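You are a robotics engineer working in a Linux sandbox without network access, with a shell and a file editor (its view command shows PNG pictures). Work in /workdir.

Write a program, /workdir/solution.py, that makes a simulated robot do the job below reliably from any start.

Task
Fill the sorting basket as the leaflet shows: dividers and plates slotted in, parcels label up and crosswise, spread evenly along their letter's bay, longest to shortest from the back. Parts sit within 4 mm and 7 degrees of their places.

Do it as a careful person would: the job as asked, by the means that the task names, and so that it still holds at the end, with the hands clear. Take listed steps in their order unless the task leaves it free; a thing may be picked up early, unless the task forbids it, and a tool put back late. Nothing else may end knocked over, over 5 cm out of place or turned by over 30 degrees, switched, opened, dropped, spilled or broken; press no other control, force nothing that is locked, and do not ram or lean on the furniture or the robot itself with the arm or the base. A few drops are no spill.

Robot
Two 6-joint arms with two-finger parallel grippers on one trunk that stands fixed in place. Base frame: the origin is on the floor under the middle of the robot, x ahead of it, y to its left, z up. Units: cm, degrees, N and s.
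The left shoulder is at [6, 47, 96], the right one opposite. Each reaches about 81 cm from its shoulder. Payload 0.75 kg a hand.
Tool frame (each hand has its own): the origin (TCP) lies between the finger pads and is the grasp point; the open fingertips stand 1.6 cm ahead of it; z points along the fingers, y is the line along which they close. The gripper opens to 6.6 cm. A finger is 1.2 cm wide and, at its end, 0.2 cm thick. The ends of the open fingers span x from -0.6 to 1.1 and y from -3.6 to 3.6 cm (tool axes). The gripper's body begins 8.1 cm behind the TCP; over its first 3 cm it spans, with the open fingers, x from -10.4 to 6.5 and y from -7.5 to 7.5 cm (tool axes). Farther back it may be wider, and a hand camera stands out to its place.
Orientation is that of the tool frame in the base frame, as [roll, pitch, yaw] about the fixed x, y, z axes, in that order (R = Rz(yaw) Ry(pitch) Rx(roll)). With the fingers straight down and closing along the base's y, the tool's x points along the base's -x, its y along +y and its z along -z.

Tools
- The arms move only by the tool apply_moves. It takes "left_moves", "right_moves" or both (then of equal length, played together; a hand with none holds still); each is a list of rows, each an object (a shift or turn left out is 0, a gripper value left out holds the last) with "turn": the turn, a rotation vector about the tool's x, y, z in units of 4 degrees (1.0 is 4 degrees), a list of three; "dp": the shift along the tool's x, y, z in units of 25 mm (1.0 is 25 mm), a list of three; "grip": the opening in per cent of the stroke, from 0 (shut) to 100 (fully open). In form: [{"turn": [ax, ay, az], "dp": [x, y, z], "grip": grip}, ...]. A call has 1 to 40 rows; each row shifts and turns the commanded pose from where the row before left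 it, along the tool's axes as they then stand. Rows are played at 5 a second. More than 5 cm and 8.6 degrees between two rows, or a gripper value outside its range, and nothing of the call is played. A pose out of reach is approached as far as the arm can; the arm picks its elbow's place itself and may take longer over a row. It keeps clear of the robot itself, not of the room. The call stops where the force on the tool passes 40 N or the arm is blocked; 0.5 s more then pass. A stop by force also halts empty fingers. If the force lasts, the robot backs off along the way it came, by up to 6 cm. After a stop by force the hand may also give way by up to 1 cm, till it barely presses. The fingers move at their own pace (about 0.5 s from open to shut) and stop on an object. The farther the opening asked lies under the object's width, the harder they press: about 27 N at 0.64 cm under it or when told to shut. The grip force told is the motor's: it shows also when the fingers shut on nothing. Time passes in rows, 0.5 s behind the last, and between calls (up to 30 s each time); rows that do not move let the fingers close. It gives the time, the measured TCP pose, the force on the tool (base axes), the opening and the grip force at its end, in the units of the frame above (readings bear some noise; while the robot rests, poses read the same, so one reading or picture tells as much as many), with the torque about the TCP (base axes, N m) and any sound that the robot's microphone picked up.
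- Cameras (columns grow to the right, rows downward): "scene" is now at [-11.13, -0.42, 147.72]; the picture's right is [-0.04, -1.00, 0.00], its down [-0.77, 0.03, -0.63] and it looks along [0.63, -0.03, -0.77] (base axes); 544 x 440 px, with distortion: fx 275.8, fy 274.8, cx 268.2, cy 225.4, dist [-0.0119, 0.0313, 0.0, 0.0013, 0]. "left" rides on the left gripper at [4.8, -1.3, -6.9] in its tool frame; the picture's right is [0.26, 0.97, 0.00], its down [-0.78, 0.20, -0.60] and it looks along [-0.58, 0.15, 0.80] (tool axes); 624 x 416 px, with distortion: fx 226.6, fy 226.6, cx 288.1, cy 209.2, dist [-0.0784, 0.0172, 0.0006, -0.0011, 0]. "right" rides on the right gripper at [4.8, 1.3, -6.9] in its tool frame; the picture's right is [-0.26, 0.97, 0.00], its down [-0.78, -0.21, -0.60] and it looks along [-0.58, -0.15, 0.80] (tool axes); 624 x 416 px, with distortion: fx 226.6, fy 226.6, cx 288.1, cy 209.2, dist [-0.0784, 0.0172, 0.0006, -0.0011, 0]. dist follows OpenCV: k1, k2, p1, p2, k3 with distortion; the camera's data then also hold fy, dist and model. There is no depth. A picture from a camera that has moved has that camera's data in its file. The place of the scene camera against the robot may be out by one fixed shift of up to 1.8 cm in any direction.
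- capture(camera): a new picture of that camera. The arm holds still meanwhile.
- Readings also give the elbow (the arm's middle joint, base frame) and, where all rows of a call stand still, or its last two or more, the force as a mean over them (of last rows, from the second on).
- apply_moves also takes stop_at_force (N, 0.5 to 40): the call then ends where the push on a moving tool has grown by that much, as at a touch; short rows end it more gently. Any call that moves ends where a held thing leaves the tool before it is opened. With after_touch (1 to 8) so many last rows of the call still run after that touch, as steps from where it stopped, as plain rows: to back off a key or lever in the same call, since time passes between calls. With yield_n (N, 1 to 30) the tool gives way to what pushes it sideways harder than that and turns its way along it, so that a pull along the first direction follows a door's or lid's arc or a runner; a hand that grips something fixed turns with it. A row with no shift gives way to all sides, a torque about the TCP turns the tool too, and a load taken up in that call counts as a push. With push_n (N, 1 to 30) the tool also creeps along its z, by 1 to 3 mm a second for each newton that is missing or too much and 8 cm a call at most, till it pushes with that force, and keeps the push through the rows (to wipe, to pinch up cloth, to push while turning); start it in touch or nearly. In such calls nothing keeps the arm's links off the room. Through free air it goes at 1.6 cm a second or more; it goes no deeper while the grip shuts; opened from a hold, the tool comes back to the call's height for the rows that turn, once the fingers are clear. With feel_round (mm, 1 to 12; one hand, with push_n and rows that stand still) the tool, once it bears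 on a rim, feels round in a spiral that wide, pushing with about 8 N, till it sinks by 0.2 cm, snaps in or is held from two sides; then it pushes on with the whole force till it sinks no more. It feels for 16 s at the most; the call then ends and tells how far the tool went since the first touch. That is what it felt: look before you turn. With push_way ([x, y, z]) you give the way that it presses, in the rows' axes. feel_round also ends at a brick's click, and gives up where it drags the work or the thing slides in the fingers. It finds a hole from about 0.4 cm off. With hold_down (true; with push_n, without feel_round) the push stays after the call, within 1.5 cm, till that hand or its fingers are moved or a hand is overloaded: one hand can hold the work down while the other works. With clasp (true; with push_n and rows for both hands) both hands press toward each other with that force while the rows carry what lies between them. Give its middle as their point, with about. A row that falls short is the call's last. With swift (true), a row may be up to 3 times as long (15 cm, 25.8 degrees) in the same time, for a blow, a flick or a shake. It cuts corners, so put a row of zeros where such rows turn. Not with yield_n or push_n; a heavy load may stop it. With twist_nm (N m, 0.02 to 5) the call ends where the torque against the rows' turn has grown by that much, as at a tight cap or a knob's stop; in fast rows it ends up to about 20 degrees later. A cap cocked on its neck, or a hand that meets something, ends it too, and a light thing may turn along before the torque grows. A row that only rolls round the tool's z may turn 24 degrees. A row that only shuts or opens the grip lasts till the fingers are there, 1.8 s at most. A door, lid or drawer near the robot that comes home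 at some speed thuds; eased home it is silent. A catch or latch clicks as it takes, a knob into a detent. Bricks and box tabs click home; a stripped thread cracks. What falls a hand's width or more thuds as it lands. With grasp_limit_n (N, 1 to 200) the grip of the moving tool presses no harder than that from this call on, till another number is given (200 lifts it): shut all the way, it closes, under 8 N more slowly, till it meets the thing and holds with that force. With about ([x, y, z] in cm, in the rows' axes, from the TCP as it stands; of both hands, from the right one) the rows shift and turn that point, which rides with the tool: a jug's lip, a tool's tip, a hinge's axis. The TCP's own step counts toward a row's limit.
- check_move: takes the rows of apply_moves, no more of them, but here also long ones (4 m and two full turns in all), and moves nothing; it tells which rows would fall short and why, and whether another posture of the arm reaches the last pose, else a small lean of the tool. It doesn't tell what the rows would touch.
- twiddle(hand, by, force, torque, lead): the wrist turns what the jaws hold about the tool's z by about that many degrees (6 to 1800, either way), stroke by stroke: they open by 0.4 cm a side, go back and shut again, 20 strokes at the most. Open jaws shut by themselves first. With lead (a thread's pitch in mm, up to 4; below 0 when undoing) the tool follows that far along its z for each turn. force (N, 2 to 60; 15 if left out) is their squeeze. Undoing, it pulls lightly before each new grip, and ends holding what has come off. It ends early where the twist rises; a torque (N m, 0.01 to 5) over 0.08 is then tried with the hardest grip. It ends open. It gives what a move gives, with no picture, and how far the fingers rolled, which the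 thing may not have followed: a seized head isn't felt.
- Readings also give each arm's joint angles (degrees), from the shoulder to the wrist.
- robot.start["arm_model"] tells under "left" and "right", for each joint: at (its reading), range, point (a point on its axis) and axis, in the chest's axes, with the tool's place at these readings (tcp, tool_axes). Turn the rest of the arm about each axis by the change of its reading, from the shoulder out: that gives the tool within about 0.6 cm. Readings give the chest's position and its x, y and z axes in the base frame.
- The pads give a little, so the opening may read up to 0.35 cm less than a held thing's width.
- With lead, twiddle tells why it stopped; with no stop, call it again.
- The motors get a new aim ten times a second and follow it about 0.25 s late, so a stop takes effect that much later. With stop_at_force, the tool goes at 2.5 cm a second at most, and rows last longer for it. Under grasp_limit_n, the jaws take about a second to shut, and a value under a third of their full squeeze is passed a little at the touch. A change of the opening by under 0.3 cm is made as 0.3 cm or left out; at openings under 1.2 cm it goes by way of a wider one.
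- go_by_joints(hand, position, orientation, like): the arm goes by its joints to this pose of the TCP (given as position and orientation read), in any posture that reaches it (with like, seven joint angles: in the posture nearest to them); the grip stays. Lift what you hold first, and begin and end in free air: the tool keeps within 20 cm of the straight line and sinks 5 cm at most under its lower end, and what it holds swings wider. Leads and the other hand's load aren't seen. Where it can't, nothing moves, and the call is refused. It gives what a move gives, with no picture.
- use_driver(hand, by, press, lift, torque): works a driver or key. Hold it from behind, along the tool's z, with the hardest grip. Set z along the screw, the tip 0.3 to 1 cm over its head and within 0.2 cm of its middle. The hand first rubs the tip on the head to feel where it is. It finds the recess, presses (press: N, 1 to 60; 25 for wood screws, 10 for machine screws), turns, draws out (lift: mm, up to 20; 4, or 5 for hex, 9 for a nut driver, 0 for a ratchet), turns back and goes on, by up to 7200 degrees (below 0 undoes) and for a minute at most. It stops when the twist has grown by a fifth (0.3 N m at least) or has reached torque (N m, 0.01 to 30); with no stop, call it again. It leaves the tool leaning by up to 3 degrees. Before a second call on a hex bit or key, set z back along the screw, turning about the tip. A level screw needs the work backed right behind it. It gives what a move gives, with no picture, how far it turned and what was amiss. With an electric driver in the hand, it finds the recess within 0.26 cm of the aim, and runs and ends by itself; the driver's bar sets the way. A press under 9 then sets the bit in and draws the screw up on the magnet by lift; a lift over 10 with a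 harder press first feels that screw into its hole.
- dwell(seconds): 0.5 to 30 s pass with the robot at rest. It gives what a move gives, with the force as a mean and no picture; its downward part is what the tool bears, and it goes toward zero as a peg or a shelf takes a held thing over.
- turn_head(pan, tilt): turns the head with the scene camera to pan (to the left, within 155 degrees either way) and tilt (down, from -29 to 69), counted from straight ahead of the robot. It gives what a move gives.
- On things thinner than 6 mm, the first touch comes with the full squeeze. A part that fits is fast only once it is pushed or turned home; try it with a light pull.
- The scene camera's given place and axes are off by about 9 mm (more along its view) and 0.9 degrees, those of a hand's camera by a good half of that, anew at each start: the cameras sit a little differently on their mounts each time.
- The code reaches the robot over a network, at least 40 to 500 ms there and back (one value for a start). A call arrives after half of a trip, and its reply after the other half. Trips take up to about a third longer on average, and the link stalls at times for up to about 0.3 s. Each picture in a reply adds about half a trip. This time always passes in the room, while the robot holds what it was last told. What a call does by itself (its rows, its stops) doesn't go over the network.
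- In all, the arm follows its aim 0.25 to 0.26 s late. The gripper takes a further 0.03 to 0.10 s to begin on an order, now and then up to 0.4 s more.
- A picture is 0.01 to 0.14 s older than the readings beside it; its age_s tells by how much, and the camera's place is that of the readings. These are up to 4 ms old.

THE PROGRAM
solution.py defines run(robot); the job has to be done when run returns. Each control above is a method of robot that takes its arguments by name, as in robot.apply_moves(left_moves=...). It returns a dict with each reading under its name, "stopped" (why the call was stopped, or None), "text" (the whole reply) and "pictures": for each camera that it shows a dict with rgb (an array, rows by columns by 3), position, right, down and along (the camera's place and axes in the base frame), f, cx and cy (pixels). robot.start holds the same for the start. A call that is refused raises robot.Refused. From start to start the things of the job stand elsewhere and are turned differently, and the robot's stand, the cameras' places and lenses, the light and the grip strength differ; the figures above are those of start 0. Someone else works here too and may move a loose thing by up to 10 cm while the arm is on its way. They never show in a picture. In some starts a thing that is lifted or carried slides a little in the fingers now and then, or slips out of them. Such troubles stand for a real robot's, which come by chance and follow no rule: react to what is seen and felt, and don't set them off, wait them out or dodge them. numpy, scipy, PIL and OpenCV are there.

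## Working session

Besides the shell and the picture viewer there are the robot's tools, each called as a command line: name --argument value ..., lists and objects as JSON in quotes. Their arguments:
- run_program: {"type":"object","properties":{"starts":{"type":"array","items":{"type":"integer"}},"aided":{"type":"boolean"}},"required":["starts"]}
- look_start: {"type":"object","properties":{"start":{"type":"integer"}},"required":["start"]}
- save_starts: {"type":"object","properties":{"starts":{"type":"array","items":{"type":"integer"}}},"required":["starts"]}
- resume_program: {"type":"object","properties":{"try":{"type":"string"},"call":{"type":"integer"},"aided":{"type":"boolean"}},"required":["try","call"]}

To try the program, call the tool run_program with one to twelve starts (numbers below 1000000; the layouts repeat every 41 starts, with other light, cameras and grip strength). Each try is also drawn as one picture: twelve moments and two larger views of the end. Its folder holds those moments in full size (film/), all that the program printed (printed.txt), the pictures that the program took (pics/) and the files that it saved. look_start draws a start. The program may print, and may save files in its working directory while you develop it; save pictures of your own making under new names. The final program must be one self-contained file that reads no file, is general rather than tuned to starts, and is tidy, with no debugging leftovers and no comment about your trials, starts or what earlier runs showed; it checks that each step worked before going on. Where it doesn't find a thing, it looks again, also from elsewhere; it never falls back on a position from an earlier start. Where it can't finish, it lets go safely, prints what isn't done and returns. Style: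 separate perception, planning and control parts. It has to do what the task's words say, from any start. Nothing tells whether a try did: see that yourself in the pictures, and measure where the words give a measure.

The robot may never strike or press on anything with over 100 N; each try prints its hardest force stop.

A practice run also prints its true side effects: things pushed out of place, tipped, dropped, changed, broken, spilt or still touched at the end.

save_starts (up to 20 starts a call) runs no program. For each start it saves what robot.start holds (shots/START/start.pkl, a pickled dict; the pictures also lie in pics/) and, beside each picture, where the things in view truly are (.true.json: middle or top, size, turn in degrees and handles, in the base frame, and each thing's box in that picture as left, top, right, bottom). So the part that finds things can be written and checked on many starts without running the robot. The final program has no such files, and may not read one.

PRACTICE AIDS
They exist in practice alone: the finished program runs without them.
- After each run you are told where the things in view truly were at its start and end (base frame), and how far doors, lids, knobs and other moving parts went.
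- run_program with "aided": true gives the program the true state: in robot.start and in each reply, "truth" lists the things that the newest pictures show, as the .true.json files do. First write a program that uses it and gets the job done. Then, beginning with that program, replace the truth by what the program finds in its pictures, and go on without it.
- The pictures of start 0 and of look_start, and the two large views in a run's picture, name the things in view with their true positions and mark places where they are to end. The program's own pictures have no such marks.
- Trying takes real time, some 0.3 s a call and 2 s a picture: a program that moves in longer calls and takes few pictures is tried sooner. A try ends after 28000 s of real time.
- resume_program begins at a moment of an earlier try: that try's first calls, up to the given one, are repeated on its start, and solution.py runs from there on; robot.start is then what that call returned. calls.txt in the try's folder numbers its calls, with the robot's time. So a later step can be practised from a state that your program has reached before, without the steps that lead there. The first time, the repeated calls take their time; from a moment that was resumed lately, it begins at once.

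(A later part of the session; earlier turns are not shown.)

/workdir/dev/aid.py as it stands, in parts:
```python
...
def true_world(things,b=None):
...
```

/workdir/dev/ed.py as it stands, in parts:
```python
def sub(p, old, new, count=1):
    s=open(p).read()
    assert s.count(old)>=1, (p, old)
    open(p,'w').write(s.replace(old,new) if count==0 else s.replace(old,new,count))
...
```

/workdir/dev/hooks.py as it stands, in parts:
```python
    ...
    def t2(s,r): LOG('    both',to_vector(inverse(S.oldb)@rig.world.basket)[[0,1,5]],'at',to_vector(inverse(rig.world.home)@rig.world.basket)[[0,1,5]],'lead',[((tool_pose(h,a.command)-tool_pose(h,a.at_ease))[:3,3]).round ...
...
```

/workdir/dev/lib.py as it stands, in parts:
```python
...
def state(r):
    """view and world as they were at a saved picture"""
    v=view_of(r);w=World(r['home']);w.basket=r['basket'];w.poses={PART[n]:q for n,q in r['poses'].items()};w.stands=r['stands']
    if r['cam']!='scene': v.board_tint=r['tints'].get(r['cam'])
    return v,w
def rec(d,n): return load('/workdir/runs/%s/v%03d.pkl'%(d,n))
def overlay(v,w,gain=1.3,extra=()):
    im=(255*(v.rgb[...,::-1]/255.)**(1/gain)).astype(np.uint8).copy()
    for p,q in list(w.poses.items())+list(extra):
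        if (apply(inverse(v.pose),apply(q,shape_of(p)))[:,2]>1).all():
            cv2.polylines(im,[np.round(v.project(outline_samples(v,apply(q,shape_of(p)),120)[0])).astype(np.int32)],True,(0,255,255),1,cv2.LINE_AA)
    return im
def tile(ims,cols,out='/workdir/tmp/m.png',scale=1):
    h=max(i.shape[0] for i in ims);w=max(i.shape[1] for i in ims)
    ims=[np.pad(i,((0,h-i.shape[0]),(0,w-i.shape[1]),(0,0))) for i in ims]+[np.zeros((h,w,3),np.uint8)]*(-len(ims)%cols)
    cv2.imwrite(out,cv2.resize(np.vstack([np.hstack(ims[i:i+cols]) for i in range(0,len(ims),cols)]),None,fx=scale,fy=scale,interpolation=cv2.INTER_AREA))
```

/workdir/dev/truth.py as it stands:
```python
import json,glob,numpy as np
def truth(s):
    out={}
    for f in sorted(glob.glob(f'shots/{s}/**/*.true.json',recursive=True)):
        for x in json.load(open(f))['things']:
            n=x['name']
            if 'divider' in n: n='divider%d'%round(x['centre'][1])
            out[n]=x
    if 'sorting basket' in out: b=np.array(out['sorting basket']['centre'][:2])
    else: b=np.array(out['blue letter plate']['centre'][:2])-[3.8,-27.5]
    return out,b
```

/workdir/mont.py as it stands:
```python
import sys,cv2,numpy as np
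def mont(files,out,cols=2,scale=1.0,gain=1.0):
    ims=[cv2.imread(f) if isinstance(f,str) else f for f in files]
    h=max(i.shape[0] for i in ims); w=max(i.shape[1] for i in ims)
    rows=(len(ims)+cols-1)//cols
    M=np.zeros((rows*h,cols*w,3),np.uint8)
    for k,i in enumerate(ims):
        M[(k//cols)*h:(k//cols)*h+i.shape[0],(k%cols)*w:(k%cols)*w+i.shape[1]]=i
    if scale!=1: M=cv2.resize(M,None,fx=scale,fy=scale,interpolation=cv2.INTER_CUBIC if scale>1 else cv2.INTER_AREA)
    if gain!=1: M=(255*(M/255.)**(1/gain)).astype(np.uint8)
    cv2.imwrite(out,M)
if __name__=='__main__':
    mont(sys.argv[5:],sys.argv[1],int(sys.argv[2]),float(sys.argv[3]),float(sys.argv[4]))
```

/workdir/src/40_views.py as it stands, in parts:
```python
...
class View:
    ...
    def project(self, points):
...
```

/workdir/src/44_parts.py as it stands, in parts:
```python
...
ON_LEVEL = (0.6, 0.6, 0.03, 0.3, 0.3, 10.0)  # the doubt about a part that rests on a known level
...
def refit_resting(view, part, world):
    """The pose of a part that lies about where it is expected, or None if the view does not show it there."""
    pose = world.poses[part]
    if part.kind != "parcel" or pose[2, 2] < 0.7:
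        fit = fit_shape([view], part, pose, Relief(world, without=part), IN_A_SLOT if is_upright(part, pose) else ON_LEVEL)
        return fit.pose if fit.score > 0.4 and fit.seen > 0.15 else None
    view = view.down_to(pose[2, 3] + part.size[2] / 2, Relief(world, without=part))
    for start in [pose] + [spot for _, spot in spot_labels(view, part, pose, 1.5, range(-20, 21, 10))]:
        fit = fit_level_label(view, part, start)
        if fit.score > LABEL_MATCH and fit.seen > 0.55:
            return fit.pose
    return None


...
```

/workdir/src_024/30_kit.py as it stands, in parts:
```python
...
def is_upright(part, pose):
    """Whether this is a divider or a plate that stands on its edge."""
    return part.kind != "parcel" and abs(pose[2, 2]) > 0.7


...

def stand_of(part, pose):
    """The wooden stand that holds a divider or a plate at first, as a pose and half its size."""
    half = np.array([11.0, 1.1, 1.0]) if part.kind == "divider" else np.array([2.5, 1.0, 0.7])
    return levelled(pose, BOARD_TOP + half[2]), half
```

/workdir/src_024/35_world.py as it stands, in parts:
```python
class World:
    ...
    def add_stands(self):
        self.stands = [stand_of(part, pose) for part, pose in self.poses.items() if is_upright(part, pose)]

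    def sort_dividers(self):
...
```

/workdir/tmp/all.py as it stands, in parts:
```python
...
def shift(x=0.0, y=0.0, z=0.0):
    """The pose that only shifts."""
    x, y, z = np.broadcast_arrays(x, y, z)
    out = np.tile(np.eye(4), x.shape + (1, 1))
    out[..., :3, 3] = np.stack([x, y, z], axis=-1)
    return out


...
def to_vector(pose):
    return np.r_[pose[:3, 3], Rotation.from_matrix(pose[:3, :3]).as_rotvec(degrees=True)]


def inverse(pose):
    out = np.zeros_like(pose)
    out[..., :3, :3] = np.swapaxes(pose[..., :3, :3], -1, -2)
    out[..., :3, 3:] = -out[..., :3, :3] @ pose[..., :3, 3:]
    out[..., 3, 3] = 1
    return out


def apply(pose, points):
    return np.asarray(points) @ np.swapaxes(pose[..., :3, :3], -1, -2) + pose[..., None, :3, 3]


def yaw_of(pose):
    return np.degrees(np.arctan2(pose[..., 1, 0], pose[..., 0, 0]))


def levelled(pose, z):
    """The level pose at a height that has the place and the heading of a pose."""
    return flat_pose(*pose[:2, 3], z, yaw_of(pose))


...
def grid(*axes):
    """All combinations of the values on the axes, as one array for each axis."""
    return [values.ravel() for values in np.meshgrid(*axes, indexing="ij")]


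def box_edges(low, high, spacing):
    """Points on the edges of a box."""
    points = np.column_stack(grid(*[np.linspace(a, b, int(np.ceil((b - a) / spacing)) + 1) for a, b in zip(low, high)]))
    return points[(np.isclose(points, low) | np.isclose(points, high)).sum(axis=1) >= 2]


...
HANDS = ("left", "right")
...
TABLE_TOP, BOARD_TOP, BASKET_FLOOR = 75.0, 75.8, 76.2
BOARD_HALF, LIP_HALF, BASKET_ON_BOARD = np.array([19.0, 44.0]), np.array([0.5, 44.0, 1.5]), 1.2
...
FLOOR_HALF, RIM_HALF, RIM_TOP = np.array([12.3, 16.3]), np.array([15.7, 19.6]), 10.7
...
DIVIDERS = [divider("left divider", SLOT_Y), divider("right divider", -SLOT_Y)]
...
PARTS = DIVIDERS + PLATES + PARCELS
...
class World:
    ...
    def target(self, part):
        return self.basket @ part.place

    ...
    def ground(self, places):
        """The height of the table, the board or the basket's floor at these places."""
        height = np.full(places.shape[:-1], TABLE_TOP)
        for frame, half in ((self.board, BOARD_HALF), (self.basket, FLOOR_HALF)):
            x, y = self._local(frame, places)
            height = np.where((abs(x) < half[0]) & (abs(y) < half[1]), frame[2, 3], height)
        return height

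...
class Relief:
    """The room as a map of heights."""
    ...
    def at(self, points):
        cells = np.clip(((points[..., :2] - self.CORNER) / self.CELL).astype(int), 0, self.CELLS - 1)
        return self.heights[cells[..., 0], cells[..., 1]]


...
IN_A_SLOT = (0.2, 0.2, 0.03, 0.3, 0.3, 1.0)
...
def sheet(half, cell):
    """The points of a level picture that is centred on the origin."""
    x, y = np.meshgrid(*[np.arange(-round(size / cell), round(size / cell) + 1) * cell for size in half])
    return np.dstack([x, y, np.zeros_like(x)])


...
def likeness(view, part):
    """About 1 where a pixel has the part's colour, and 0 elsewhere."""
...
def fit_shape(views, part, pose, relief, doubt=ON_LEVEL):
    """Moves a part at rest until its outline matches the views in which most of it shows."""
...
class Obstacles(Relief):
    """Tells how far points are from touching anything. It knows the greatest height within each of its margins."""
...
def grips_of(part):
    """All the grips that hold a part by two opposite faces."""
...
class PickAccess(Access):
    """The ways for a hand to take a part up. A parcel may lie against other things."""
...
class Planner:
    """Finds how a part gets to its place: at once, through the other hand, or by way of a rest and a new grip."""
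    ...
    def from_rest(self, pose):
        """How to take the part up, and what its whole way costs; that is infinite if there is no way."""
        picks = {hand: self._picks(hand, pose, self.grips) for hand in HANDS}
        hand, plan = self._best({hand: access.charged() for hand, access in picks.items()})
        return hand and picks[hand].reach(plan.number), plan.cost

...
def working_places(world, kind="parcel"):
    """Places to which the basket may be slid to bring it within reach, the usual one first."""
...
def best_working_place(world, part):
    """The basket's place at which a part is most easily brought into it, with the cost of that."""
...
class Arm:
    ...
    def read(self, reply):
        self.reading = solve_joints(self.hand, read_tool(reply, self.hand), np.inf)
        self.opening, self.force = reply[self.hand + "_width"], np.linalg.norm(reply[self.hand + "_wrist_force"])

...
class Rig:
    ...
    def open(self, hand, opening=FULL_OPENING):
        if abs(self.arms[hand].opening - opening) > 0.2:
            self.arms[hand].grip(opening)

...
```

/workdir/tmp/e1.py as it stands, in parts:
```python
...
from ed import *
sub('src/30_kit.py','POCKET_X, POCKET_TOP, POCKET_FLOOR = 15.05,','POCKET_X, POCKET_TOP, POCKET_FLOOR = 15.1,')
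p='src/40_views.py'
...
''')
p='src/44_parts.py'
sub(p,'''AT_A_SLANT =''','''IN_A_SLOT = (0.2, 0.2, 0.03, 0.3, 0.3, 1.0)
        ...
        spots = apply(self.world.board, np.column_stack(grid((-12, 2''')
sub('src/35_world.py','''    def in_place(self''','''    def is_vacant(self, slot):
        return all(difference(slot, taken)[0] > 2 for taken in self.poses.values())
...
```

View /workdir/runs/024_start3/film.png

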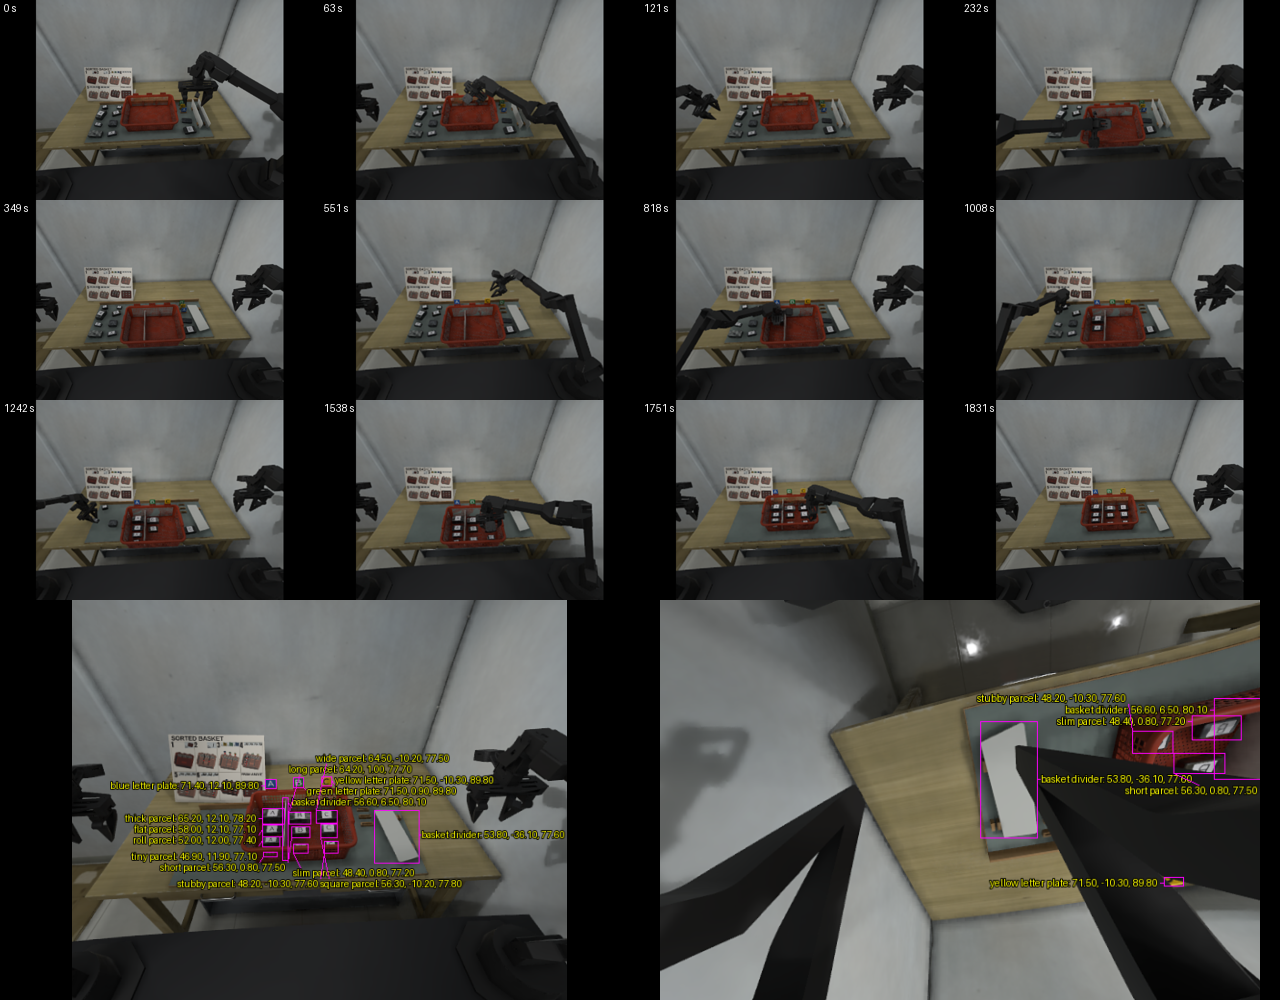

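```bash
cd /workdir && for d in runs/01[5-9]_start* runs/02*_start*; do [ -f $d/log.txt ] && echo "$(basename $d) picks=$(grep -c '^ pick' $d/log.txt) $(awk '/^(left|right) divider|^plate|^[a-z]+ parcel/{p=$1" "$2} /^ pick/{n++} /STOP.*left the tool/{printf "[SLIP %s pick%d] ",p,n} /EXC.*slipped/{printf "[slipped %s pick%d] ",p,n} /EXC.*missed/{printf "[missed %s pick%d] ",p,n} /^  SEARCH [a-z]/{printf "(search %s) ",$2}' $d/log.txt | cut -c1-230)"; done
```

```text
015_start12 picks=3 
015_start9 picks=15 
016_start0 picks=42 (search left) [missed thick parcel pick8] (search thick) [missed thick parcel pick9] (search thick) [missed thick parcel pick10] (search thick) [missed thick parcel pick12] (search thick) [missed thick parcel pick13] (search thick
016_start12 picks=28 (search plate) [missed long parcel pick11] (search long) [missed long parcel pick13] (search long) 
016_start20 picks=34 (search short) (search stubby) 
016_start7 picks=22 [missed thick parcel pick7] (search thick) [missed thick parcel pick8] (search thick) [missed thick parcel pick9] (search thick) [missed thick parcel pick10] (search thick) 
017_start0 picks=17 (search plate) [SLIP stubby parcel pick16] [SLIP stubby parcel pick16] (search stubby) 
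017_start12 picks=15 (search plate) 
017_start15 picks=0 
017_start4 picks=31 (search plate) [missed plate B pick8] (search plate) (search plate) (search flat) [SLIP wide parcel pick25] (search wide) [SLIP wide parcel pick26] [missed wide parcel pick31] (search plate) 
018_start10 picks=19 (search left) (search right) (search plate) [missed stubby parcel pick18] (search stubby) (search plate) (search plate) (search plate) (search plate) (search plate) (search plate) (search plate) (search plate) (search plate) (sear
018_start15 picks=39 [missed plate A pick26] (search plate) (search plate) (search plate) (search plate) (search plate) [missed thick parcel pick27] (search thick) (search plate) 
018_start2 picks=16 (search roll) 
018_start26 picks=22 [missed plate B pick7] (search plate) [missed short parcel pick13] (search short) (search plate) [missed plate B pick21] (search plate) (search plate) 
019_start0 picks=5 (search plate) 
019_start10 picks=6 (search left) (search right) (search plate) 
019_start15 picks=5 
019_start22 picks=5 
019_start26 picks=5 
019_start4 picks=0 
020_start4 picks=0 
021_start15 picks=0 
021_start4 picks=0 
022_start15 picks=0 
022_start4 picks=0 
023_start10 picks=5 
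023_start12 picks=5 
023_start26 picks=5 
023_start4 picks=6 (search right) 
024_start1 picks=12 
024_start13 picks=18 [SLIP long parcel pick10] (search long) [missed long parcel pick11] (search long) 
024_start16 picks=18 [missed flat parcel pick7] (search flat) (search right) 
024_start21 picks=5 
024_start3 picks=17 [SLIP right divider pick2] (search right) 
024_start5 picks=0 
024_start8 picks=0 
024_start9 picks=18 [missed roll parcel pick9] (search roll) 
```

```bash
cd /workdir && sed -n '/^flat parcel/,/^tiny parcel/p' runs/024_start16/log.txt | head -24 | cut -c1-200; grep -n "RESULT right div" runs/024_start16/log.txt | cut -c1-200; echo; sed -n '/^roll parcel/,/^long parcel/p' runs/024_start9/log.txt | head -24 | cut -c1-200;  echo; sed -n '/^long parcel/,/^short parcel/p' runs/024_start13/log.txt | head -40 | cut -c1-200
```

```text
flat parcel t=577 real 690 call 306 v74
 pick right axis y pad [-2.1  0.  -0.4] lean 10 tip 0 at [ 50.19 -37.19  76.76]
  v74 confirm moved 0.05 0 truth-est [ 0.24 -2.02 -0.06] yaw -179 tilt 180 (est tilt 180)
  MISS 4.1 0.07
  EXC Trouble('the fingers missed the flat parcel')
  TROUBLE t=598 real 703 call 315 v75 NoneType: None

  RELOCATE t=601 real 705 call 317 v75
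  SEARCH flat parcel [ 50.23 -37.16  76.76] t=610 real 710 call 321 v77
  SEARCHED [  52.09  -47.19   76.75 -137.59 -116.03    0.01] truth-est [ 0.01  0.1  -0.05] yaw -180 tilt 180 (est tilt 180) t=622 real 719 call 327 v80
  EXC NoWay('no way to bring the flat parcel to its place')
tiny parcel t=622 real 722 call 327 v80
flat parcel t=1251 real 1454 call 646 v156
  EXC NoWay('no way to bring the flat parcel to its place')
review t=1251 real 1458 call 646 v156
  RELOCATE t=1251 real 1458 call 646 v156
  v158 RESULT left divider +1 [0. 0. 0. 0.] truth-est [ -0.23 -11.14  -0.  ] yaw 0 tilt 0 (est tilt 0)
    basket [-0.18  0.15 -0.06] [-12.91   4.06] -0.42
  v160 RESULT right divider +2 None 
    basket [0.18 0.03 0.11] [-12.73   4.08] -0.31
  v161 RESULT plate A +1 [0. 0. 0. 0.] truth-est [ 0.   -0.05  0.  ] yaw -1 tilt 0 (est tilt 0)
  v162 RESULT plate C +1 [0. 0. 0. 0.] truth-est [ 0.03 -0.04  0.  ] yaw 0 tilt 0 (est tilt 0)
  v163 RESULT plate B +1 [0. 0. 0. 0.] truth-est [-0.   -0.02  0.  ] yaw 0 tilt 0 (est tilt 0)
  v164 RESULT thick parcel +1 [0.17 0.03 0.03 0.32] truth-est [ 0.11 -0.16 -0.03] yaw 0 tilt 0 (est tilt 0)
31:  v48 RESULT right divider +0 [0. 0. 0. 0.] truth-est [-0.05  0.03 -0.  ] yaw -0 tilt 0 (est tilt 0)
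205:  v146 RESULT right divider +1 [ 0. -0.  0.  0.] truth-est [-0.04 -0.02 -0.  ] yaw 0 tilt 0 (est tilt 0)
227:  v160 RESULT right divider +2 None 
245:  v170 RESULT right divider +1 [0. 0. 0. 0.] truth-est [-0.1  -0.08 -0.  ] yaw 0 tilt 0 (est tilt 0)
253:  v175 RESULT right divider +2 None 

roll parcel t=836 real 882 call 374 v89
 pick left axis y pad [0.  0.  0.4] lean 0 tip 0 at [36.2 32.2 77. ]
  v89 confirm moved 0.08 0 truth-est [ 0.06 -0.07 -0.  ] yaw 0 tilt 0 (est tilt 0)
  MISS 3.0 0.0
  EXC Trouble('the fingers missed the roll parcel')
  TROUBLE t=859 real 897 call 383 v90 NoneType: None

  RELOCATE t=862 real 898 call 385 v90
  SEARCH roll parcel [36.13 32.21 77.  ] t=873 real 905 call 389 v92
  SEARCHED [ 40.61  25.69  77.     0.05   0.01 -79.23] truth-est [-0.08 -0.08  0.  ] yaw 1 tilt 0 (est tilt 0) t=888 real 915 call 395 v95
slide to [-10.72  -3.92] t=888 real 918 call 395 v95
    basket [-0.01 -0.02  0.07] [-10.32  -1.97] 0.09
    basket [-0.    0.01 -0.1 ] [-10.32  -1.95] -0.01
    both [0.07 0.   0.13] at [-10.3   -3.38   0.43] lead [[-0.3, -0.3, -0.5], [-0.3, -0.7, -0.6]] [1.39, 1.44]
    both [-0.01 -0.01  0.05] at [-10.43  -3.8    0.54] lead [[-0.4, -0.4, -0.5], [-0.6, -0.8, -0.6]] [1.39, 1.44]
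    both [-0.01 -0.05 -0.1 ] at [-10.52  -4.04   0.32] lead [[-0.4, -0.3, -0.5], [-0.8, -0.7, -0.6]] [1.39, 1.44]
  RELOCATE t=939 real 1013 call 423 v103
 pick left axis y pad [1.4 0.  0.4] lean 10 tip 0 at [40.61 25.69 77.  ]
  v105 confirm moved 0.05 0 truth-est [-0.05 -0.03 -0.  ] yaw 1 tilt 0 (est tilt 0)
 put left axis y pad [1.36 0.   0.39] lean 10 tip 0 at [35.86 12.76 77.4 ]
  v106 grip moved 0.18 0 truth-est [-0.1   0.21  0.19] yaw -0 tilt 0 (est tilt 0)
  v107 grip moved 0.05 0 truth-est [-0.05  0.11  0.17] yaw -1 tilt 0 (est tilt 0)
  v108 RESULT roll parcel +0 [-0.09  0.02  0.   -0.94] truth-est [-0.07  0.02 -0.  ] yaw -0 tilt 0 (est tilt 0)
long parcel t=988 real 1048 call 445 v109

long parcel t=835 real 909 call 429 v95
 pick left axis y pad [ 1.4  0.  -0.4] lean 0 tip 0 at [31.13 43.5  77.3 ]
  v95 confirm moved 0.23 0 truth-est [-0.02  0.12 -0.  ] yaw -180 tilt 180 (est tilt 180)
  STOP 438 stopped in row 11 (left hand): the held thing left the tool; the commanded pose is now the measured one
  EXC Trouble('a move was stopped: stopped in row 11 (left hand): the held thing left the tool; the commanded pose is now the measured one')
  TROUBLE t=856 real 924 call 438 v96 NoneType: None

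  RELOCATE t=859 real 926 call 441 v96
  SEARCH long parcel [30.43 43.3  83.08] t=875 real 983 call 445 v98
  SEARCHED [ 31.13  44.07  77.3  119.24 134.81  -0.02] truth-est [-0.05  0.02 -0.  ] yaw 180 tilt 180 (est tilt 180) t=890 real 996 call 451 v101
 pick left axis y pad [ 1.4  0.  -0.4] lean 0 tip 0 at [31.13 44.07 77.3 ]
  v101 confirm moved 0.00 0 truth-est [ 2.42 -6.95 -0.  ] yaw 180 tilt 180 (est tilt 180)
  MISS 4.5 0.0
  EXC Trouble('the fingers missed the long parcel')
  TROUBLE t=913 real 1010 call 458 v102 NoneType: None

  RELOCATE t=913 real 1010 call 458 v102
  SEARCH long parcel [31.13 44.07 77.3 ] t=922 real 1016 call 462 v104
  SEARCHED [ 33.62  37.13  77.31 118.52 135.46   0.03] truth-est [-0.07 -0.01 -0.01] yaw 179 tilt 180 (est tilt 180) t=937 real 1027 call 468 v107
 pick left axis y pad [ 0.7  0.  -0.4] lean 10 tip 0 at [33.62 37.13 77.31]
  v107 confirm moved 0.30 0 truth-est [-0.1   0.29 -0.01] yaw 179 tilt 180 (est tilt 180)
 pass handover to right at [ 33.61   0.   107.  ]
  v108 grip unseen truth-est [ 0.   -0.18  0.43] yaw -180 tilt 59 (est tilt 60)
  v109 offer moved 0.57 180 truth-est [ 0.06  0.03 -0.09] yaw -0 tilt 59 (est tilt 60)
 pass handover to right at [ 40.61   6.   107.  ]
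  v110 grip unseen truth-est [0.02 0.04 0.02] yaw 1 tilt 63 (est tilt 64)
  v111 offer moved 0.16 0 truth-est [-0.05 -0.11  0.  ] yaw 1 tilt 63 (est tilt 64)
 put right axis y pad [2.09 0.   0.38] lean 0 tip 25 at [48.51  3.83 77.7 ]
  v112 grip moved 0.16 1 truth-est [ 0.06 -0.17  0.07] yaw -2 tilt 25 (est tilt 25)
  v113 grip moved 0.10 0 truth-est [ 0.09 -0.11 -0.02] yaw -1 tilt 25 (est tilt 25)
    basket unseen [-5.64 -2.2 ] -0.61
  v114 RESULT long parcel +0 [ 0.03 -0.09 -0.   -1.73] truth-est [ 0.07 -0.05  0.  ] yaw 0 tilt 0 (est tilt 0)
short parcel t=1014 real 1095 call 501 v115
```

```bash
cd /workdir && cat > tmp/s1.py <<'E'
exec(open('/workdir/dev/lib.py').read())
ims=[]
d='024_start16'
for n in (78,79):
    v,w=state(rec(d,n));w2=state(rec(d,80))[1]
    im=overlay(v,w2)
    for pose,half in w.stands:
        P=apply(pose,box_edges(-half,half,.3))
        if (apply(inverse(v.pose),P)[:,2]>1).all():
            for p in v.project(P): cv2.circle(im,tuple(np.round(p).astype(int)),0,(255,0,255),-1)
    ims.append(im)
for n in (159,160):
    v,w=state(rec(d,n));ims.append(overlay(v,w))
tile(ims,2,scale=1)
E
python3 tmp/s1.py
```

```text
(no output)
```

View /workdir/tmp/m.png

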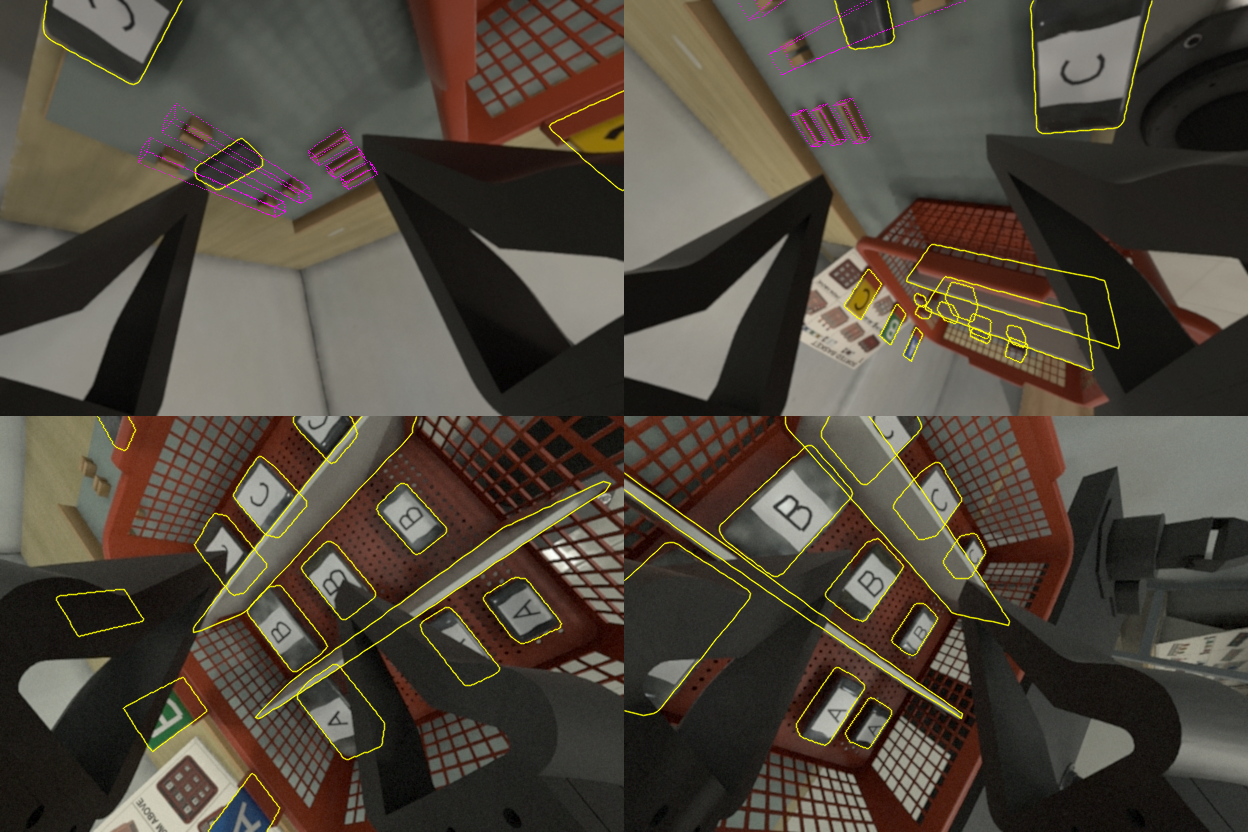

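```bash
cd /workdir && cat > tmp/s2.py <<'E'
exec(open('/workdir/dev/lib.py').read())
ims=[]
d='024_start16'
for n in (77,78,79):
    v,w=state(rec(d,n))
    pose=w.stands[0][0]
    g=sheet([14,8],.04)
    for z in (BOARD_TOP+1.6,):
        P=apply(levelled(pose,z)@shift(0,-2.6),g);px=v.project(P).astype(np.float32)
        im=cv2.remap(v.rgb[...,::-1].copy(),px[...,0],px[...,1],cv2.INTER_CUBIC);im=(255*(im/255.)**(1/1.5)).astype(np.uint8)
        for x in range(-12,13,1):
            for y in (-2.6,2.6,-1.6,-3.6,1.6,3.6): cv2.circle(im,(round((x+14)/.04),round((y+8)/.04)),1,(0,255,255) if x%4 else (255,0,255),-1)
        ims.append(im)
for n in (158,159,160):
    r=rec(d,n);v,w=state(r);p=DIVIDERS[1];q=w.target(p);w.poses[p]=q
    f=fit_shape([v],p,q,Relief(w,without=p),IN_A_SLOT);print(n,f.score,f.seen,to_vector(inverse(q)@f.pose))
    if n>158: ims.append(cv2.cvtColor((255*likeness(v,p)).astype(np.uint8),cv2.COLOR_GRAY2BGR))
tile(ims,2,scale=.9)
E
python3 tmp/s2.py
```

```text
158 0.7594217645491619 0.0547945205479452 [-0.   -0.05  0.    0.01 -0.01 -0.05]
159 0.9586650529085701 0.1038961038961039 [ 0.   -0.09  0.    0.01  0.    0.  ]
160 0.9580643759313914 0.11688311688311688 [-0.    0.09 -0.   -0.01  0.01  0.15]
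```

View /workdir/tmp/m.png

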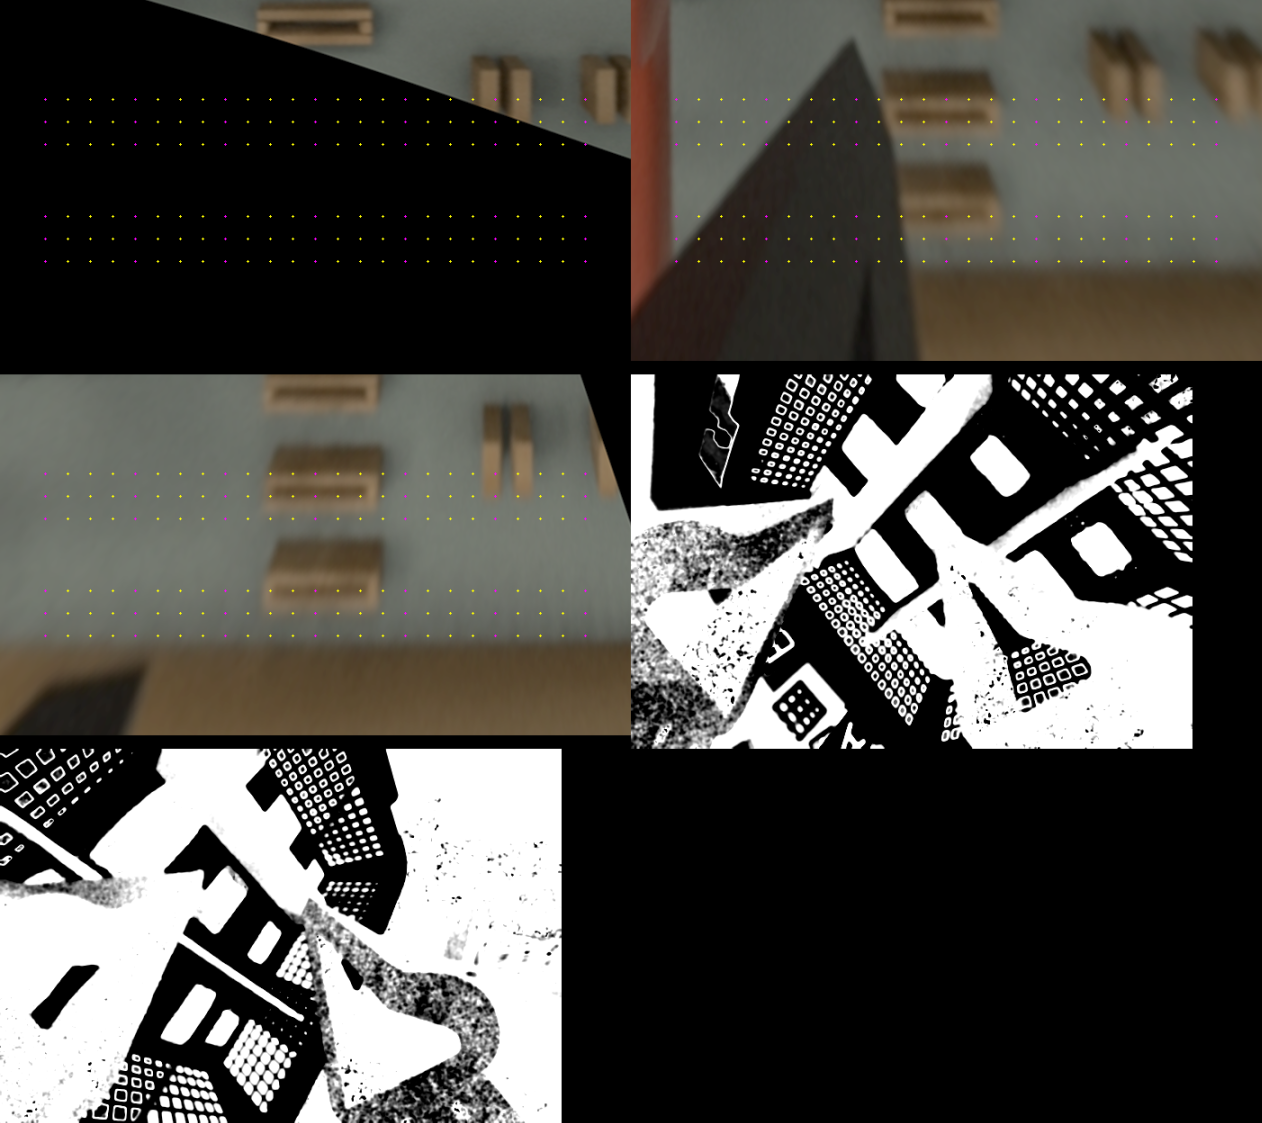

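```bash
cd /workdir && cat > tmp/s2.py <<'E'
exec(open('/workdir/dev/lib.py').read())
ims=[]
d='024_start16'
for n in (78,79):
    v,w=state(rec(d,n))
    S=[s for s,h in w.stands if h[0]>5]
    g=sheet([14,6],.04)
    for z in (BOARD_TOP+1.6,):
        mid=levelled(S[0],z);mid[:3,3]=(S[0][:3,3]+S[1][:3,3])/2;mid[2,3]=z
        P=apply(mid,g);px=v.project(P).astype(np.float32)
        im=cv2.remap(v.rgb[...,::-1].copy(),px[...,0],px[...,1],cv2.INTER_CUBIC);im=(255*(im/255.)**(1/1.5)).astype(np.uint8)
        for x in range(-12,13,1):
            for y in (-2.6,2.6,-1.6,-3.6,1.6,3.6): cv2.circle(im,(round((x+14)/.04),round((y+6)/.04)),1,(0,255,255) if x%4 else (255,0,255),-1)
        ims.append(im)
tile(ims,1,scale=1.3)
E
python3 tmp/s2.py
```

```text
(no output)
```

View /workdir/tmp/m.png

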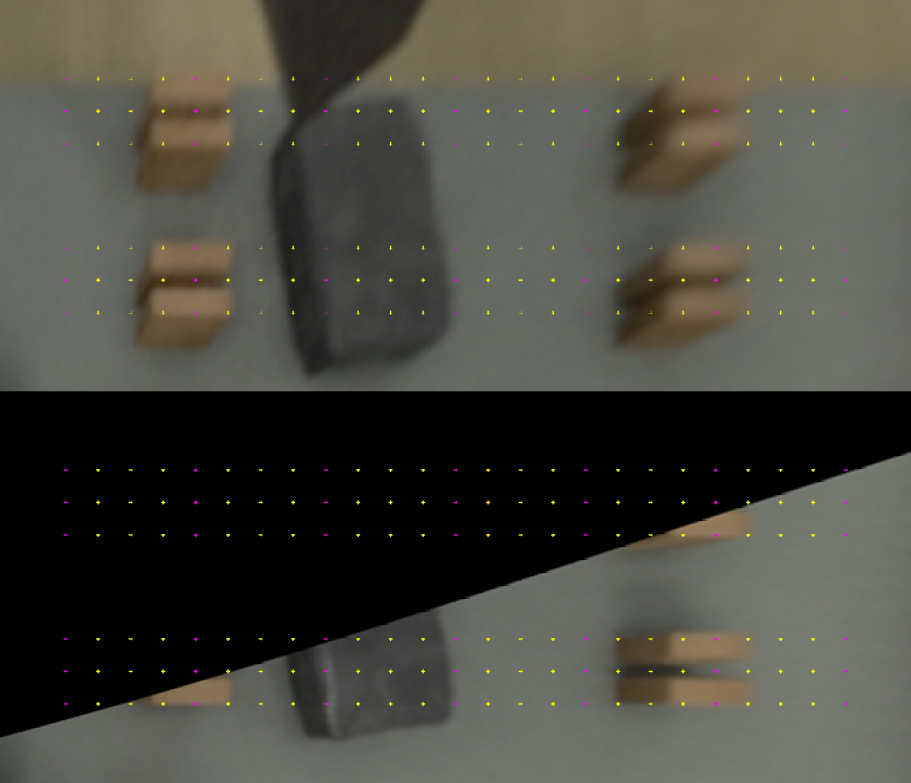

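```bash
cd /workdir && python3 - <<'E'
import sys;sys.path.insert(0,'dev')
from ed import *
s=open('src/30_kit.py').read()
i=s.index('def stand_of')
s=s[:i]+'''def stands_of(part, pose):
    """The wooden blocks that hold a divider or a plate at first, each as a pose and half its size."""
    places, half = ((-8.0, 8.0), (1.5, 1.2, 0.85)) if part.kind == "divider" else ((0.0,), (2.6, 0.95, 0.75))
    return [(levelled(pose, BOARD_TOP + half[2]) @ shift(x), np.array(half)) for x in places]


'''
open('src/30_kit.py','w').write(s)
sub('src/35_world.py','''        self.stands = [stand_of(part, pose) for part, pose in self.poses.items() if is_upright(part, pose)]
''','''        self.stands = [stand for part, pose in self.poses.items() if is_upright(part, pose)
                       for stand in stands_of(part, pose)]
''')
sub('src/44_parts.py','''        fit = fit_shape([view], part, pose, Relief(world, without=part), IN_A_SLOT if is_upright(part, pose) else ON_LEVEL)
        return fit.pose if fit.score > 0.4 and fit.seen > 0.15 else None
''','''        doubt = IN_A_SLOT if is_upright(part, pose) else ON_LEVEL
        fit = fit_shape([view], part, pose, Relief(world, without=part), doubt)
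        return fit.pose if fit.score > 0.4 and fit.score * fit.seen > 0.065 else None
''')
E
grep -n "stand_of" -r src dev tmp/*.py | head; cat dev/t2.py
```

```text
dev/aid.py:15:        if p.kind!='parcel': w.stands.append(stand_of(p,w.poses[p]))
tmp/all.py:413:def stand_of(part, pose):
tmp/all.py:454:        self.stands = [stand_of(part, pose) for part, pose in self.poses.items() if is_upright(part, pose)]
exec(open('/workdir/dev/lib.py').read())
def lean(r): 
    G=r.pose@r.grip
    return 'l%d/t%d'%(round(np.degrees(np.arccos(np.clip(-G[2,2],-1,1)))),round(difference(G,r.tool)[1]))
def ax(g): return 'xyz'[np.argmax(abs(g[:3,1]))]
def sim(s,kinds,limit):
    T,b=truth(s);w=true_world(T.values(),b);out=[]
    if b[0]>43: w.basket=working_places(w)[0]
    t0=time.time()
    for p in PARTS:
        if p not in w.poses: continue
        if p.kind[:2] not in kinds: w.poses[p]=w.target(p);continue
        txt=p.name.split()[0 if p.kind!='plate' else 1]+':';c0=None
        try:
            for it in range(4):
                r,c=Planner(w,p,w.target(p)).from_rest(w.poses[p])
                if c>30:
                    c2,pl=best_working_place(w,p)
                    if c2<c-5: w.move_basket(pl);txt+=' SLIDE%s'%np.round((pl-w.home)[:2,3]);c0=99
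                    r,c=Planner(w,p,w.target(p)).from_rest(w.poses[p])
                if not r: raise Trouble()
                c0=c0 or c;P=Planner(w,p,w.target(p));h,g,wd=r.hand,r.grip,r.width
                txt+=' %.0f %s%s(%s)'%(c,h[0],ax(g),lean(r))
                for k in range(3):
                    st=P.from_hand(h,g,wd)
                    if st is None: raise Trouble()
                    if isinstance(st,Handover): h,g,wd=st.hand,st.grip,st.width;txt+='>>%s%s'%(h[0],ax(g))
                    else: break
                w.poses[p]=st.pose;done=difference(st.pose,w.target(p))[0]<.01
                txt+='->%s(%s)'%('T' if done else 'R%d,%d'%tuple(st.pose[:2,3]),lean(st))
                if done: break
        except Trouble as e:
            txt+=' FAIL';w.poses[p]=w.target(p);c0=99
        if c0>limit: out.append(txt)
    print(s,b,'%.0fs'%(time.time()-t0),' | '.join(out),flush=True)
if __name__=='__main__':
    for s in map(int,sys.argv[3:]): sim(s,sys.argv[1],float(sys.argv[2]))
```

```bash
cd /workdir && sed -i 's/w.stands.append(stand_of(p,w.poses\[p\]))/w.stands+=stands_of(p,w.poses[p])/' dev/aid.py && cat > dev/t3.py <<'E'
exec(open('/workdir/dev/t2.py').read().split('def sim')[0])
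def free(w,p,q,gap):
    R=Relief(w,p,w.stands);half=abs(q[:3,:3].T@np.eye(3))[:,2]*0+p.size/2
    P=apply(q,np.column_stack(grid(np.linspace(-1,1,20)*(half[0]+gap),np.linspace(-1,1,12)*(half[1]+gap),(0,))))
    loc=apply(inverse(w.basket),P)
    near=(abs(loc[:,:2])<FLOOR_HALF+0.3+0.2*p.size[2]).all(axis=1)
    other=(R.at(P)>w.ground(P)+.1)&~(abs(loc[:,:2])<RIM_HALF+.3).all(axis=1)
    return not near.any() and not other.any() and (abs((inverse(w.board)@q)[:2,3])<BOARD_HALF-1.5).all()
def trial(s,rng):
    T,b=truth(s);w=true_world(T.values(),b)
    if b[0]>43: w.basket=working_places(w)[0]
    out=[];n=0
    for p in PARTS:
        if p.kind=='parcel' and p in w.poses:
            for _ in range(50):
                a=rng.uniform(0,6.283);q=shift(*rng.uniform(4,10)*np.array([np.cos(a),np.sin(a)]))@w.poses[p]
                if free(w,p,q,.3): break
            else: q=w.poses[p]
            w.poses[p]=q;r,c=Planner(w,p,w.target(p)).from_rest(q);n+=1
            if not r:
                c2,pl=best_working_place(w,p)
                picks=[np.isfinite(PickAccess(Obstacles(w,p),h,p,q,grips_of(p)).costs).sum() for h in HANDS]
                out.append('%s %s yaw %d abs %s picks %s -> %s'%(p.name[:5],(inverse(w.basket)@q)[:2,3].round(1),yaw_of(q),q[:2,3].round(),[int(x) for x in picks],'%.0f'%c2))
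                if not np.isfinite(c2): pickle.dump((w.home,w.basket,{k.name:v for k,v in w.poses.items()},w.stands,p.name),open('/workdir/tmp/nw_%d_%s.pkl'%(s,p.name[:5].strip()),'wb'))
        w.poses[p]=w.target(p)
    print(s,b,n,' | '.join(out),flush=True)
for s in map(int,sys.argv[1:]): trial(s,np.random.default_rng(s))
E
rm -f tmp/nw_*; (timeout 560 python3 dev/t3.py 0 2 4 6 8 10 12 14 16 18 > tmp/a.txt 2>&1 & timeout 560 python3 dev/t3.py 1 3 5 7 9 11 13 15 20 21 > tmp/b.txt 2>&1; wait; cat tmp/a.txt tmp/b.txt)
```

```text
0 [56.2  1. ] 10 
2 [46.2  6. ] 10 short [ 7.2 22.4] yaw -86 abs [47. 26.] picks [0, 0] -> 1
4 [61.2  1. ] 9 stubb [22.6 41.7] yaw -111 abs [71. 41.] picks [24, 0] -> 17
6 [51.2 -4. ] 10 tiny  [24.  18.5] yaw -100 abs [64. 15.] picks [0, 0] -> 14 | roll  [-1.  21.7] yaw -78 abs [39. 19.] picks [0, 0] -> 4 | squar [10.1 21.5] yaw -94 abs [50. 19.] picks [0, 0] -> 8
8 [46.2  1. ] 10 
10 [56.2  6. ] 10 tiny  [27.6 33.9] yaw -101 abs [71. 38.] picks [0, 0] -> inf | roll  [ 2.8 21.1] yaw -78 abs [46. 25.] picks [0, 0] -> 10 | squar [11.9 22.2] yaw -94 abs [55. 26.] picks [0, 0] -> 8
12 [41.2 -9. ] 10 short [ 3.9 21.7] yaw -86 abs [45. 13.] picks [0, 0] -> 6 | wide  [ -9.7 -22.3] yaw -83 abs [ 32. -31.] picks [0, 0] -> 4
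14 [51.2  1. ] 10 flat  [  7.8 -22.5] yaw -98 abs [ 48. -23.] picks [0, 0] -> 11 | roll  [ 0.3 21. ] yaw -78 abs [40. 20.] picks [0, 0] -> 11
1 [46.2 -9. ] 10 tiny  [18.  18.3] yaw -100 abs [58. 11.] picks [0, 0] -> 17 | roll  [-12.   22.3] yaw -78 abs [28. 15.] picks [0, 0] -> 3
3 [56.2  1. ] 10 tiny  [24.5 19.1] yaw -100 abs [68. 18.] picks [0, 0] -> 14
5 [51.2 -4. ] 10 
7 [56.2 -9. ] 9 roll  [-4.9 21.7] yaw -78 abs [38. 15.] picks [0, 0] -> 3
9 [51.2  6. ] 10 
11 [46.2 -4. ] 10 
13 [46.2  6. ] 10 flat  [  6.3 -22.7] yaw -98 abs [ 46. -19.] picks [0, 0] -> 13 | roll  [-5.8 22.1] yaw -78 abs [34. 26.] picks [0, 0] -> 5
15 [ 51.2 -14. ] 10 roll  [ 0.2 21.8] yaw -78 abs [40. 10.] picks [0, 0] -> 8 | wide  [ -3.8 -23.7] yaw -83 abs [ 36. -36.] picks [0, 0] -> 4
20 [ 41.2 -14. ] 9 roll  [-17.   19.2] yaw -78 abs [24.  5.] picks [0, 0] -> inf
21 [41.2 -4. ] 10 roll  [-13.6  21.5] yaw -78 abs [28. 17.] picks [0, 0] -> 4
```

```bash
cd /workdir && for d in 017_start0 017_start4; do grep -n -B4 -A8 "left the tool" runs/$d/log.txt | grep -v "EXC\|basket\|^--" | cut -c1-170 | head -34; echo; done; for p in "024_start3 144" "024_start13 438"; do set -- $p; awk -v n=$2 '$1>=n-4 && $1<=n+1' runs/$1/calls.txt; grep -n "^$(($2-1))\b\|^$2\b\|^$(($2-2))\b" runs/$1/trace.txt | cut -c1-250; done
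```

```text
192-    both [0.01 0.01 0.02] at [-14.72   3.99  -0.37] lead [[-0.4, 0.1, 0.5], [-0.1, 0.1, -0.7]] [1.4, 1.4]
194- pick left axis x pad [0. 0. 0.] lean 0 tip 30 at [72.06 38.98 77.2 ]
195-  v168 confirm moved 0.13 0 truth-est [ 0.26 -0.19  0.01] yaw -0 tilt 0 (est tilt 0)
196:  STOP 683 stopped in row 4 (left hand): the held thing left the tool; the commanded pose is now the measured one
198-  TROUBLE t=1303 real 1557 call 683 v169 NoneType: None
199-
200:  STOP 685 stopped in row 3 (left hand): the held thing left the tool; the commanded pose is now the measured one
201-  SEARCH stubby parcel [70.7  39.02 81.44] t=1306 real 1561 call 685 v169
202-  SEARCHED [70.96 38.92 77.2   0.   -0.01 -0.85] truth-est [ 0.23 -0.18  0.  ] yaw 0 tilt 0 (est tilt 0) t=1317 real 1570 call 691 v172
203- pick left axis y pad [0.7 0.  0.4] lean 20 tip 0 at [70.96 38.92 77.2 ]
204-  v172 confirm moved 0.20 0 truth-est [ 0.04 -0.24 -0.  ] yaw 0 tilt 0 (est tilt 0)
205- put left axis y pad [0.66 0.   0.31] lean 20 tip 13 at [34.33 -6.43 77.6 ]
206-  v173 grip unseen truth-est [0.34 0.36 0.72] yaw 0 tilt 13 (est tilt 13)
208-  v174 grip moved 0.62 2 truth-est [0.01 0.32 0.08] yaw 0 tilt 13 (est tilt 12)

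321-  v238 RESULT slim parcel +0 [ 0.26  0.05 -0.   -0.13] truth-est [-0.07 -0.01  0.  ] yaw 0 tilt 0 (est tilt 0)
322-wide parcel t=2161 real 2236 call 1059 v239
323- pick right axis y pad [-2.1  0.   0.4] lean 10 tip 0 at [ 44.21 -26.13  77.1 ]
324-  v239 confirm moved 0.03 0 truth-est [-0.41  0.3   0.  ] yaw 1 tilt 0 (est tilt 0)
325:  STOP 1068 stopped in row 5 (right hand): the held thing left the tool; the commanded pose is now the measured one
327-  TROUBLE t=2185 real 2252 call 1068 v240 NoneType: None
328-
329-  RELOCATE t=2191 real 2256 call 1071 v240
332-  SEARCH wide parcel [ 43.87 -26.03  81.36] t=2210 real 2269 call 1079 v244
333-  SEARCHED [ 44.14 -25.98  77.1   -0.04  -0.06 -85.55] truth-est [-0.22  0.34  0.  ] yaw -1 tilt 0 (est tilt 0) t=2232 real 2284 call 1086 v247
334- pick right axis y pad [-2.1  0.   0.4] lean 10 tip 0 at [ 44.14 -25.98  77.1 ]
343-  v251 RESULT wide parcel +1 [-0.39  0.06 -0.   -0.35] truth-est [-0.25  0.1   0.  ] yaw -1 tilt 0 (est tilt 0)
344- drag right axis y pad [0.  0.  0.4] lean 0 tip 13 at [ 56.64 -11.24  77.5 ]
346-  v252 confirm moved 0.26 0 truth-est [-0.04 -0.05  0.  ] yaw -0 tilt 0 (est tilt 0)
347:  STOP 1124 stopped in row 4 (right hand): the held thing left the tool; the commanded pose is now the measured one
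349-  TROUBLE t=2308 real 2354 call 1124 v253 NoneType: None
350-
351-  RELOCATE t=2312 real 2358 call 1126 v253
354- drag right axis y pad [0.  0.  0.4] lean 0 tip 13 at [ 56.42 -11.09  77.5 ]
355-  v257 confirm moved 1.13 0 truth-est [-0.03 -0.06  0.  ] yaw -0 tilt 0 (est tilt 0)
356- drag right axis y pad [-0.7  0.   0.4] lean 0 tip 25 at [ 57.52 -11.36  77.5 ]

140 336.4 s apply_moves
141 338.0 s apply_moves
142 339.6 s apply_moves
143 340.5 s apply_moves
144 342.9 s apply_moves
145 343.9 s apply_moves
176:142 339.6 confirm right divider {'right_moves': 4} ["right joints allow a turn about the tool's z of: [170.0, -180.0]"]
178:143 340.5 confirm right divider {'right_moves': 1} ["right joints allow a turn about the tool's z of: [170.0, -180.0]"]
180:144 342.9 confirm right divider {'right_moves': 23} ["right joints allow a turn about the tool's z of: [160.0, -180.0]", 'stopped in row 6 (right hand): the held thing left the tool; the commanded pose is now the measured one']
434 849.2 s apply_moves
435 850.0 s apply_moves
436 850.9 s apply_moves
437 852.9 s apply_moves
438 855.6 s apply_moves
439 856.4 s apply_moves
617:436 850.9 confirm long parcel {'left_moves': 1} ["left joints allow a turn about the tool's z of: [80.0, -260.0]"]
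619:437 852.9 confirm long parcel {'left_moves': 1, 'grasp_limit_n': 15.0} ["left joints allow a turn about the tool's z of: [80.0, -260.0]"]
620:438 855.6 confirm long parcel {'left_moves': 12} ["left joints allow a turn about the tool's z of: [80.0, -260.0]", 'stopped in row 11 (left hand): the held thing left the tool; the commanded pose is now the measured one']
```

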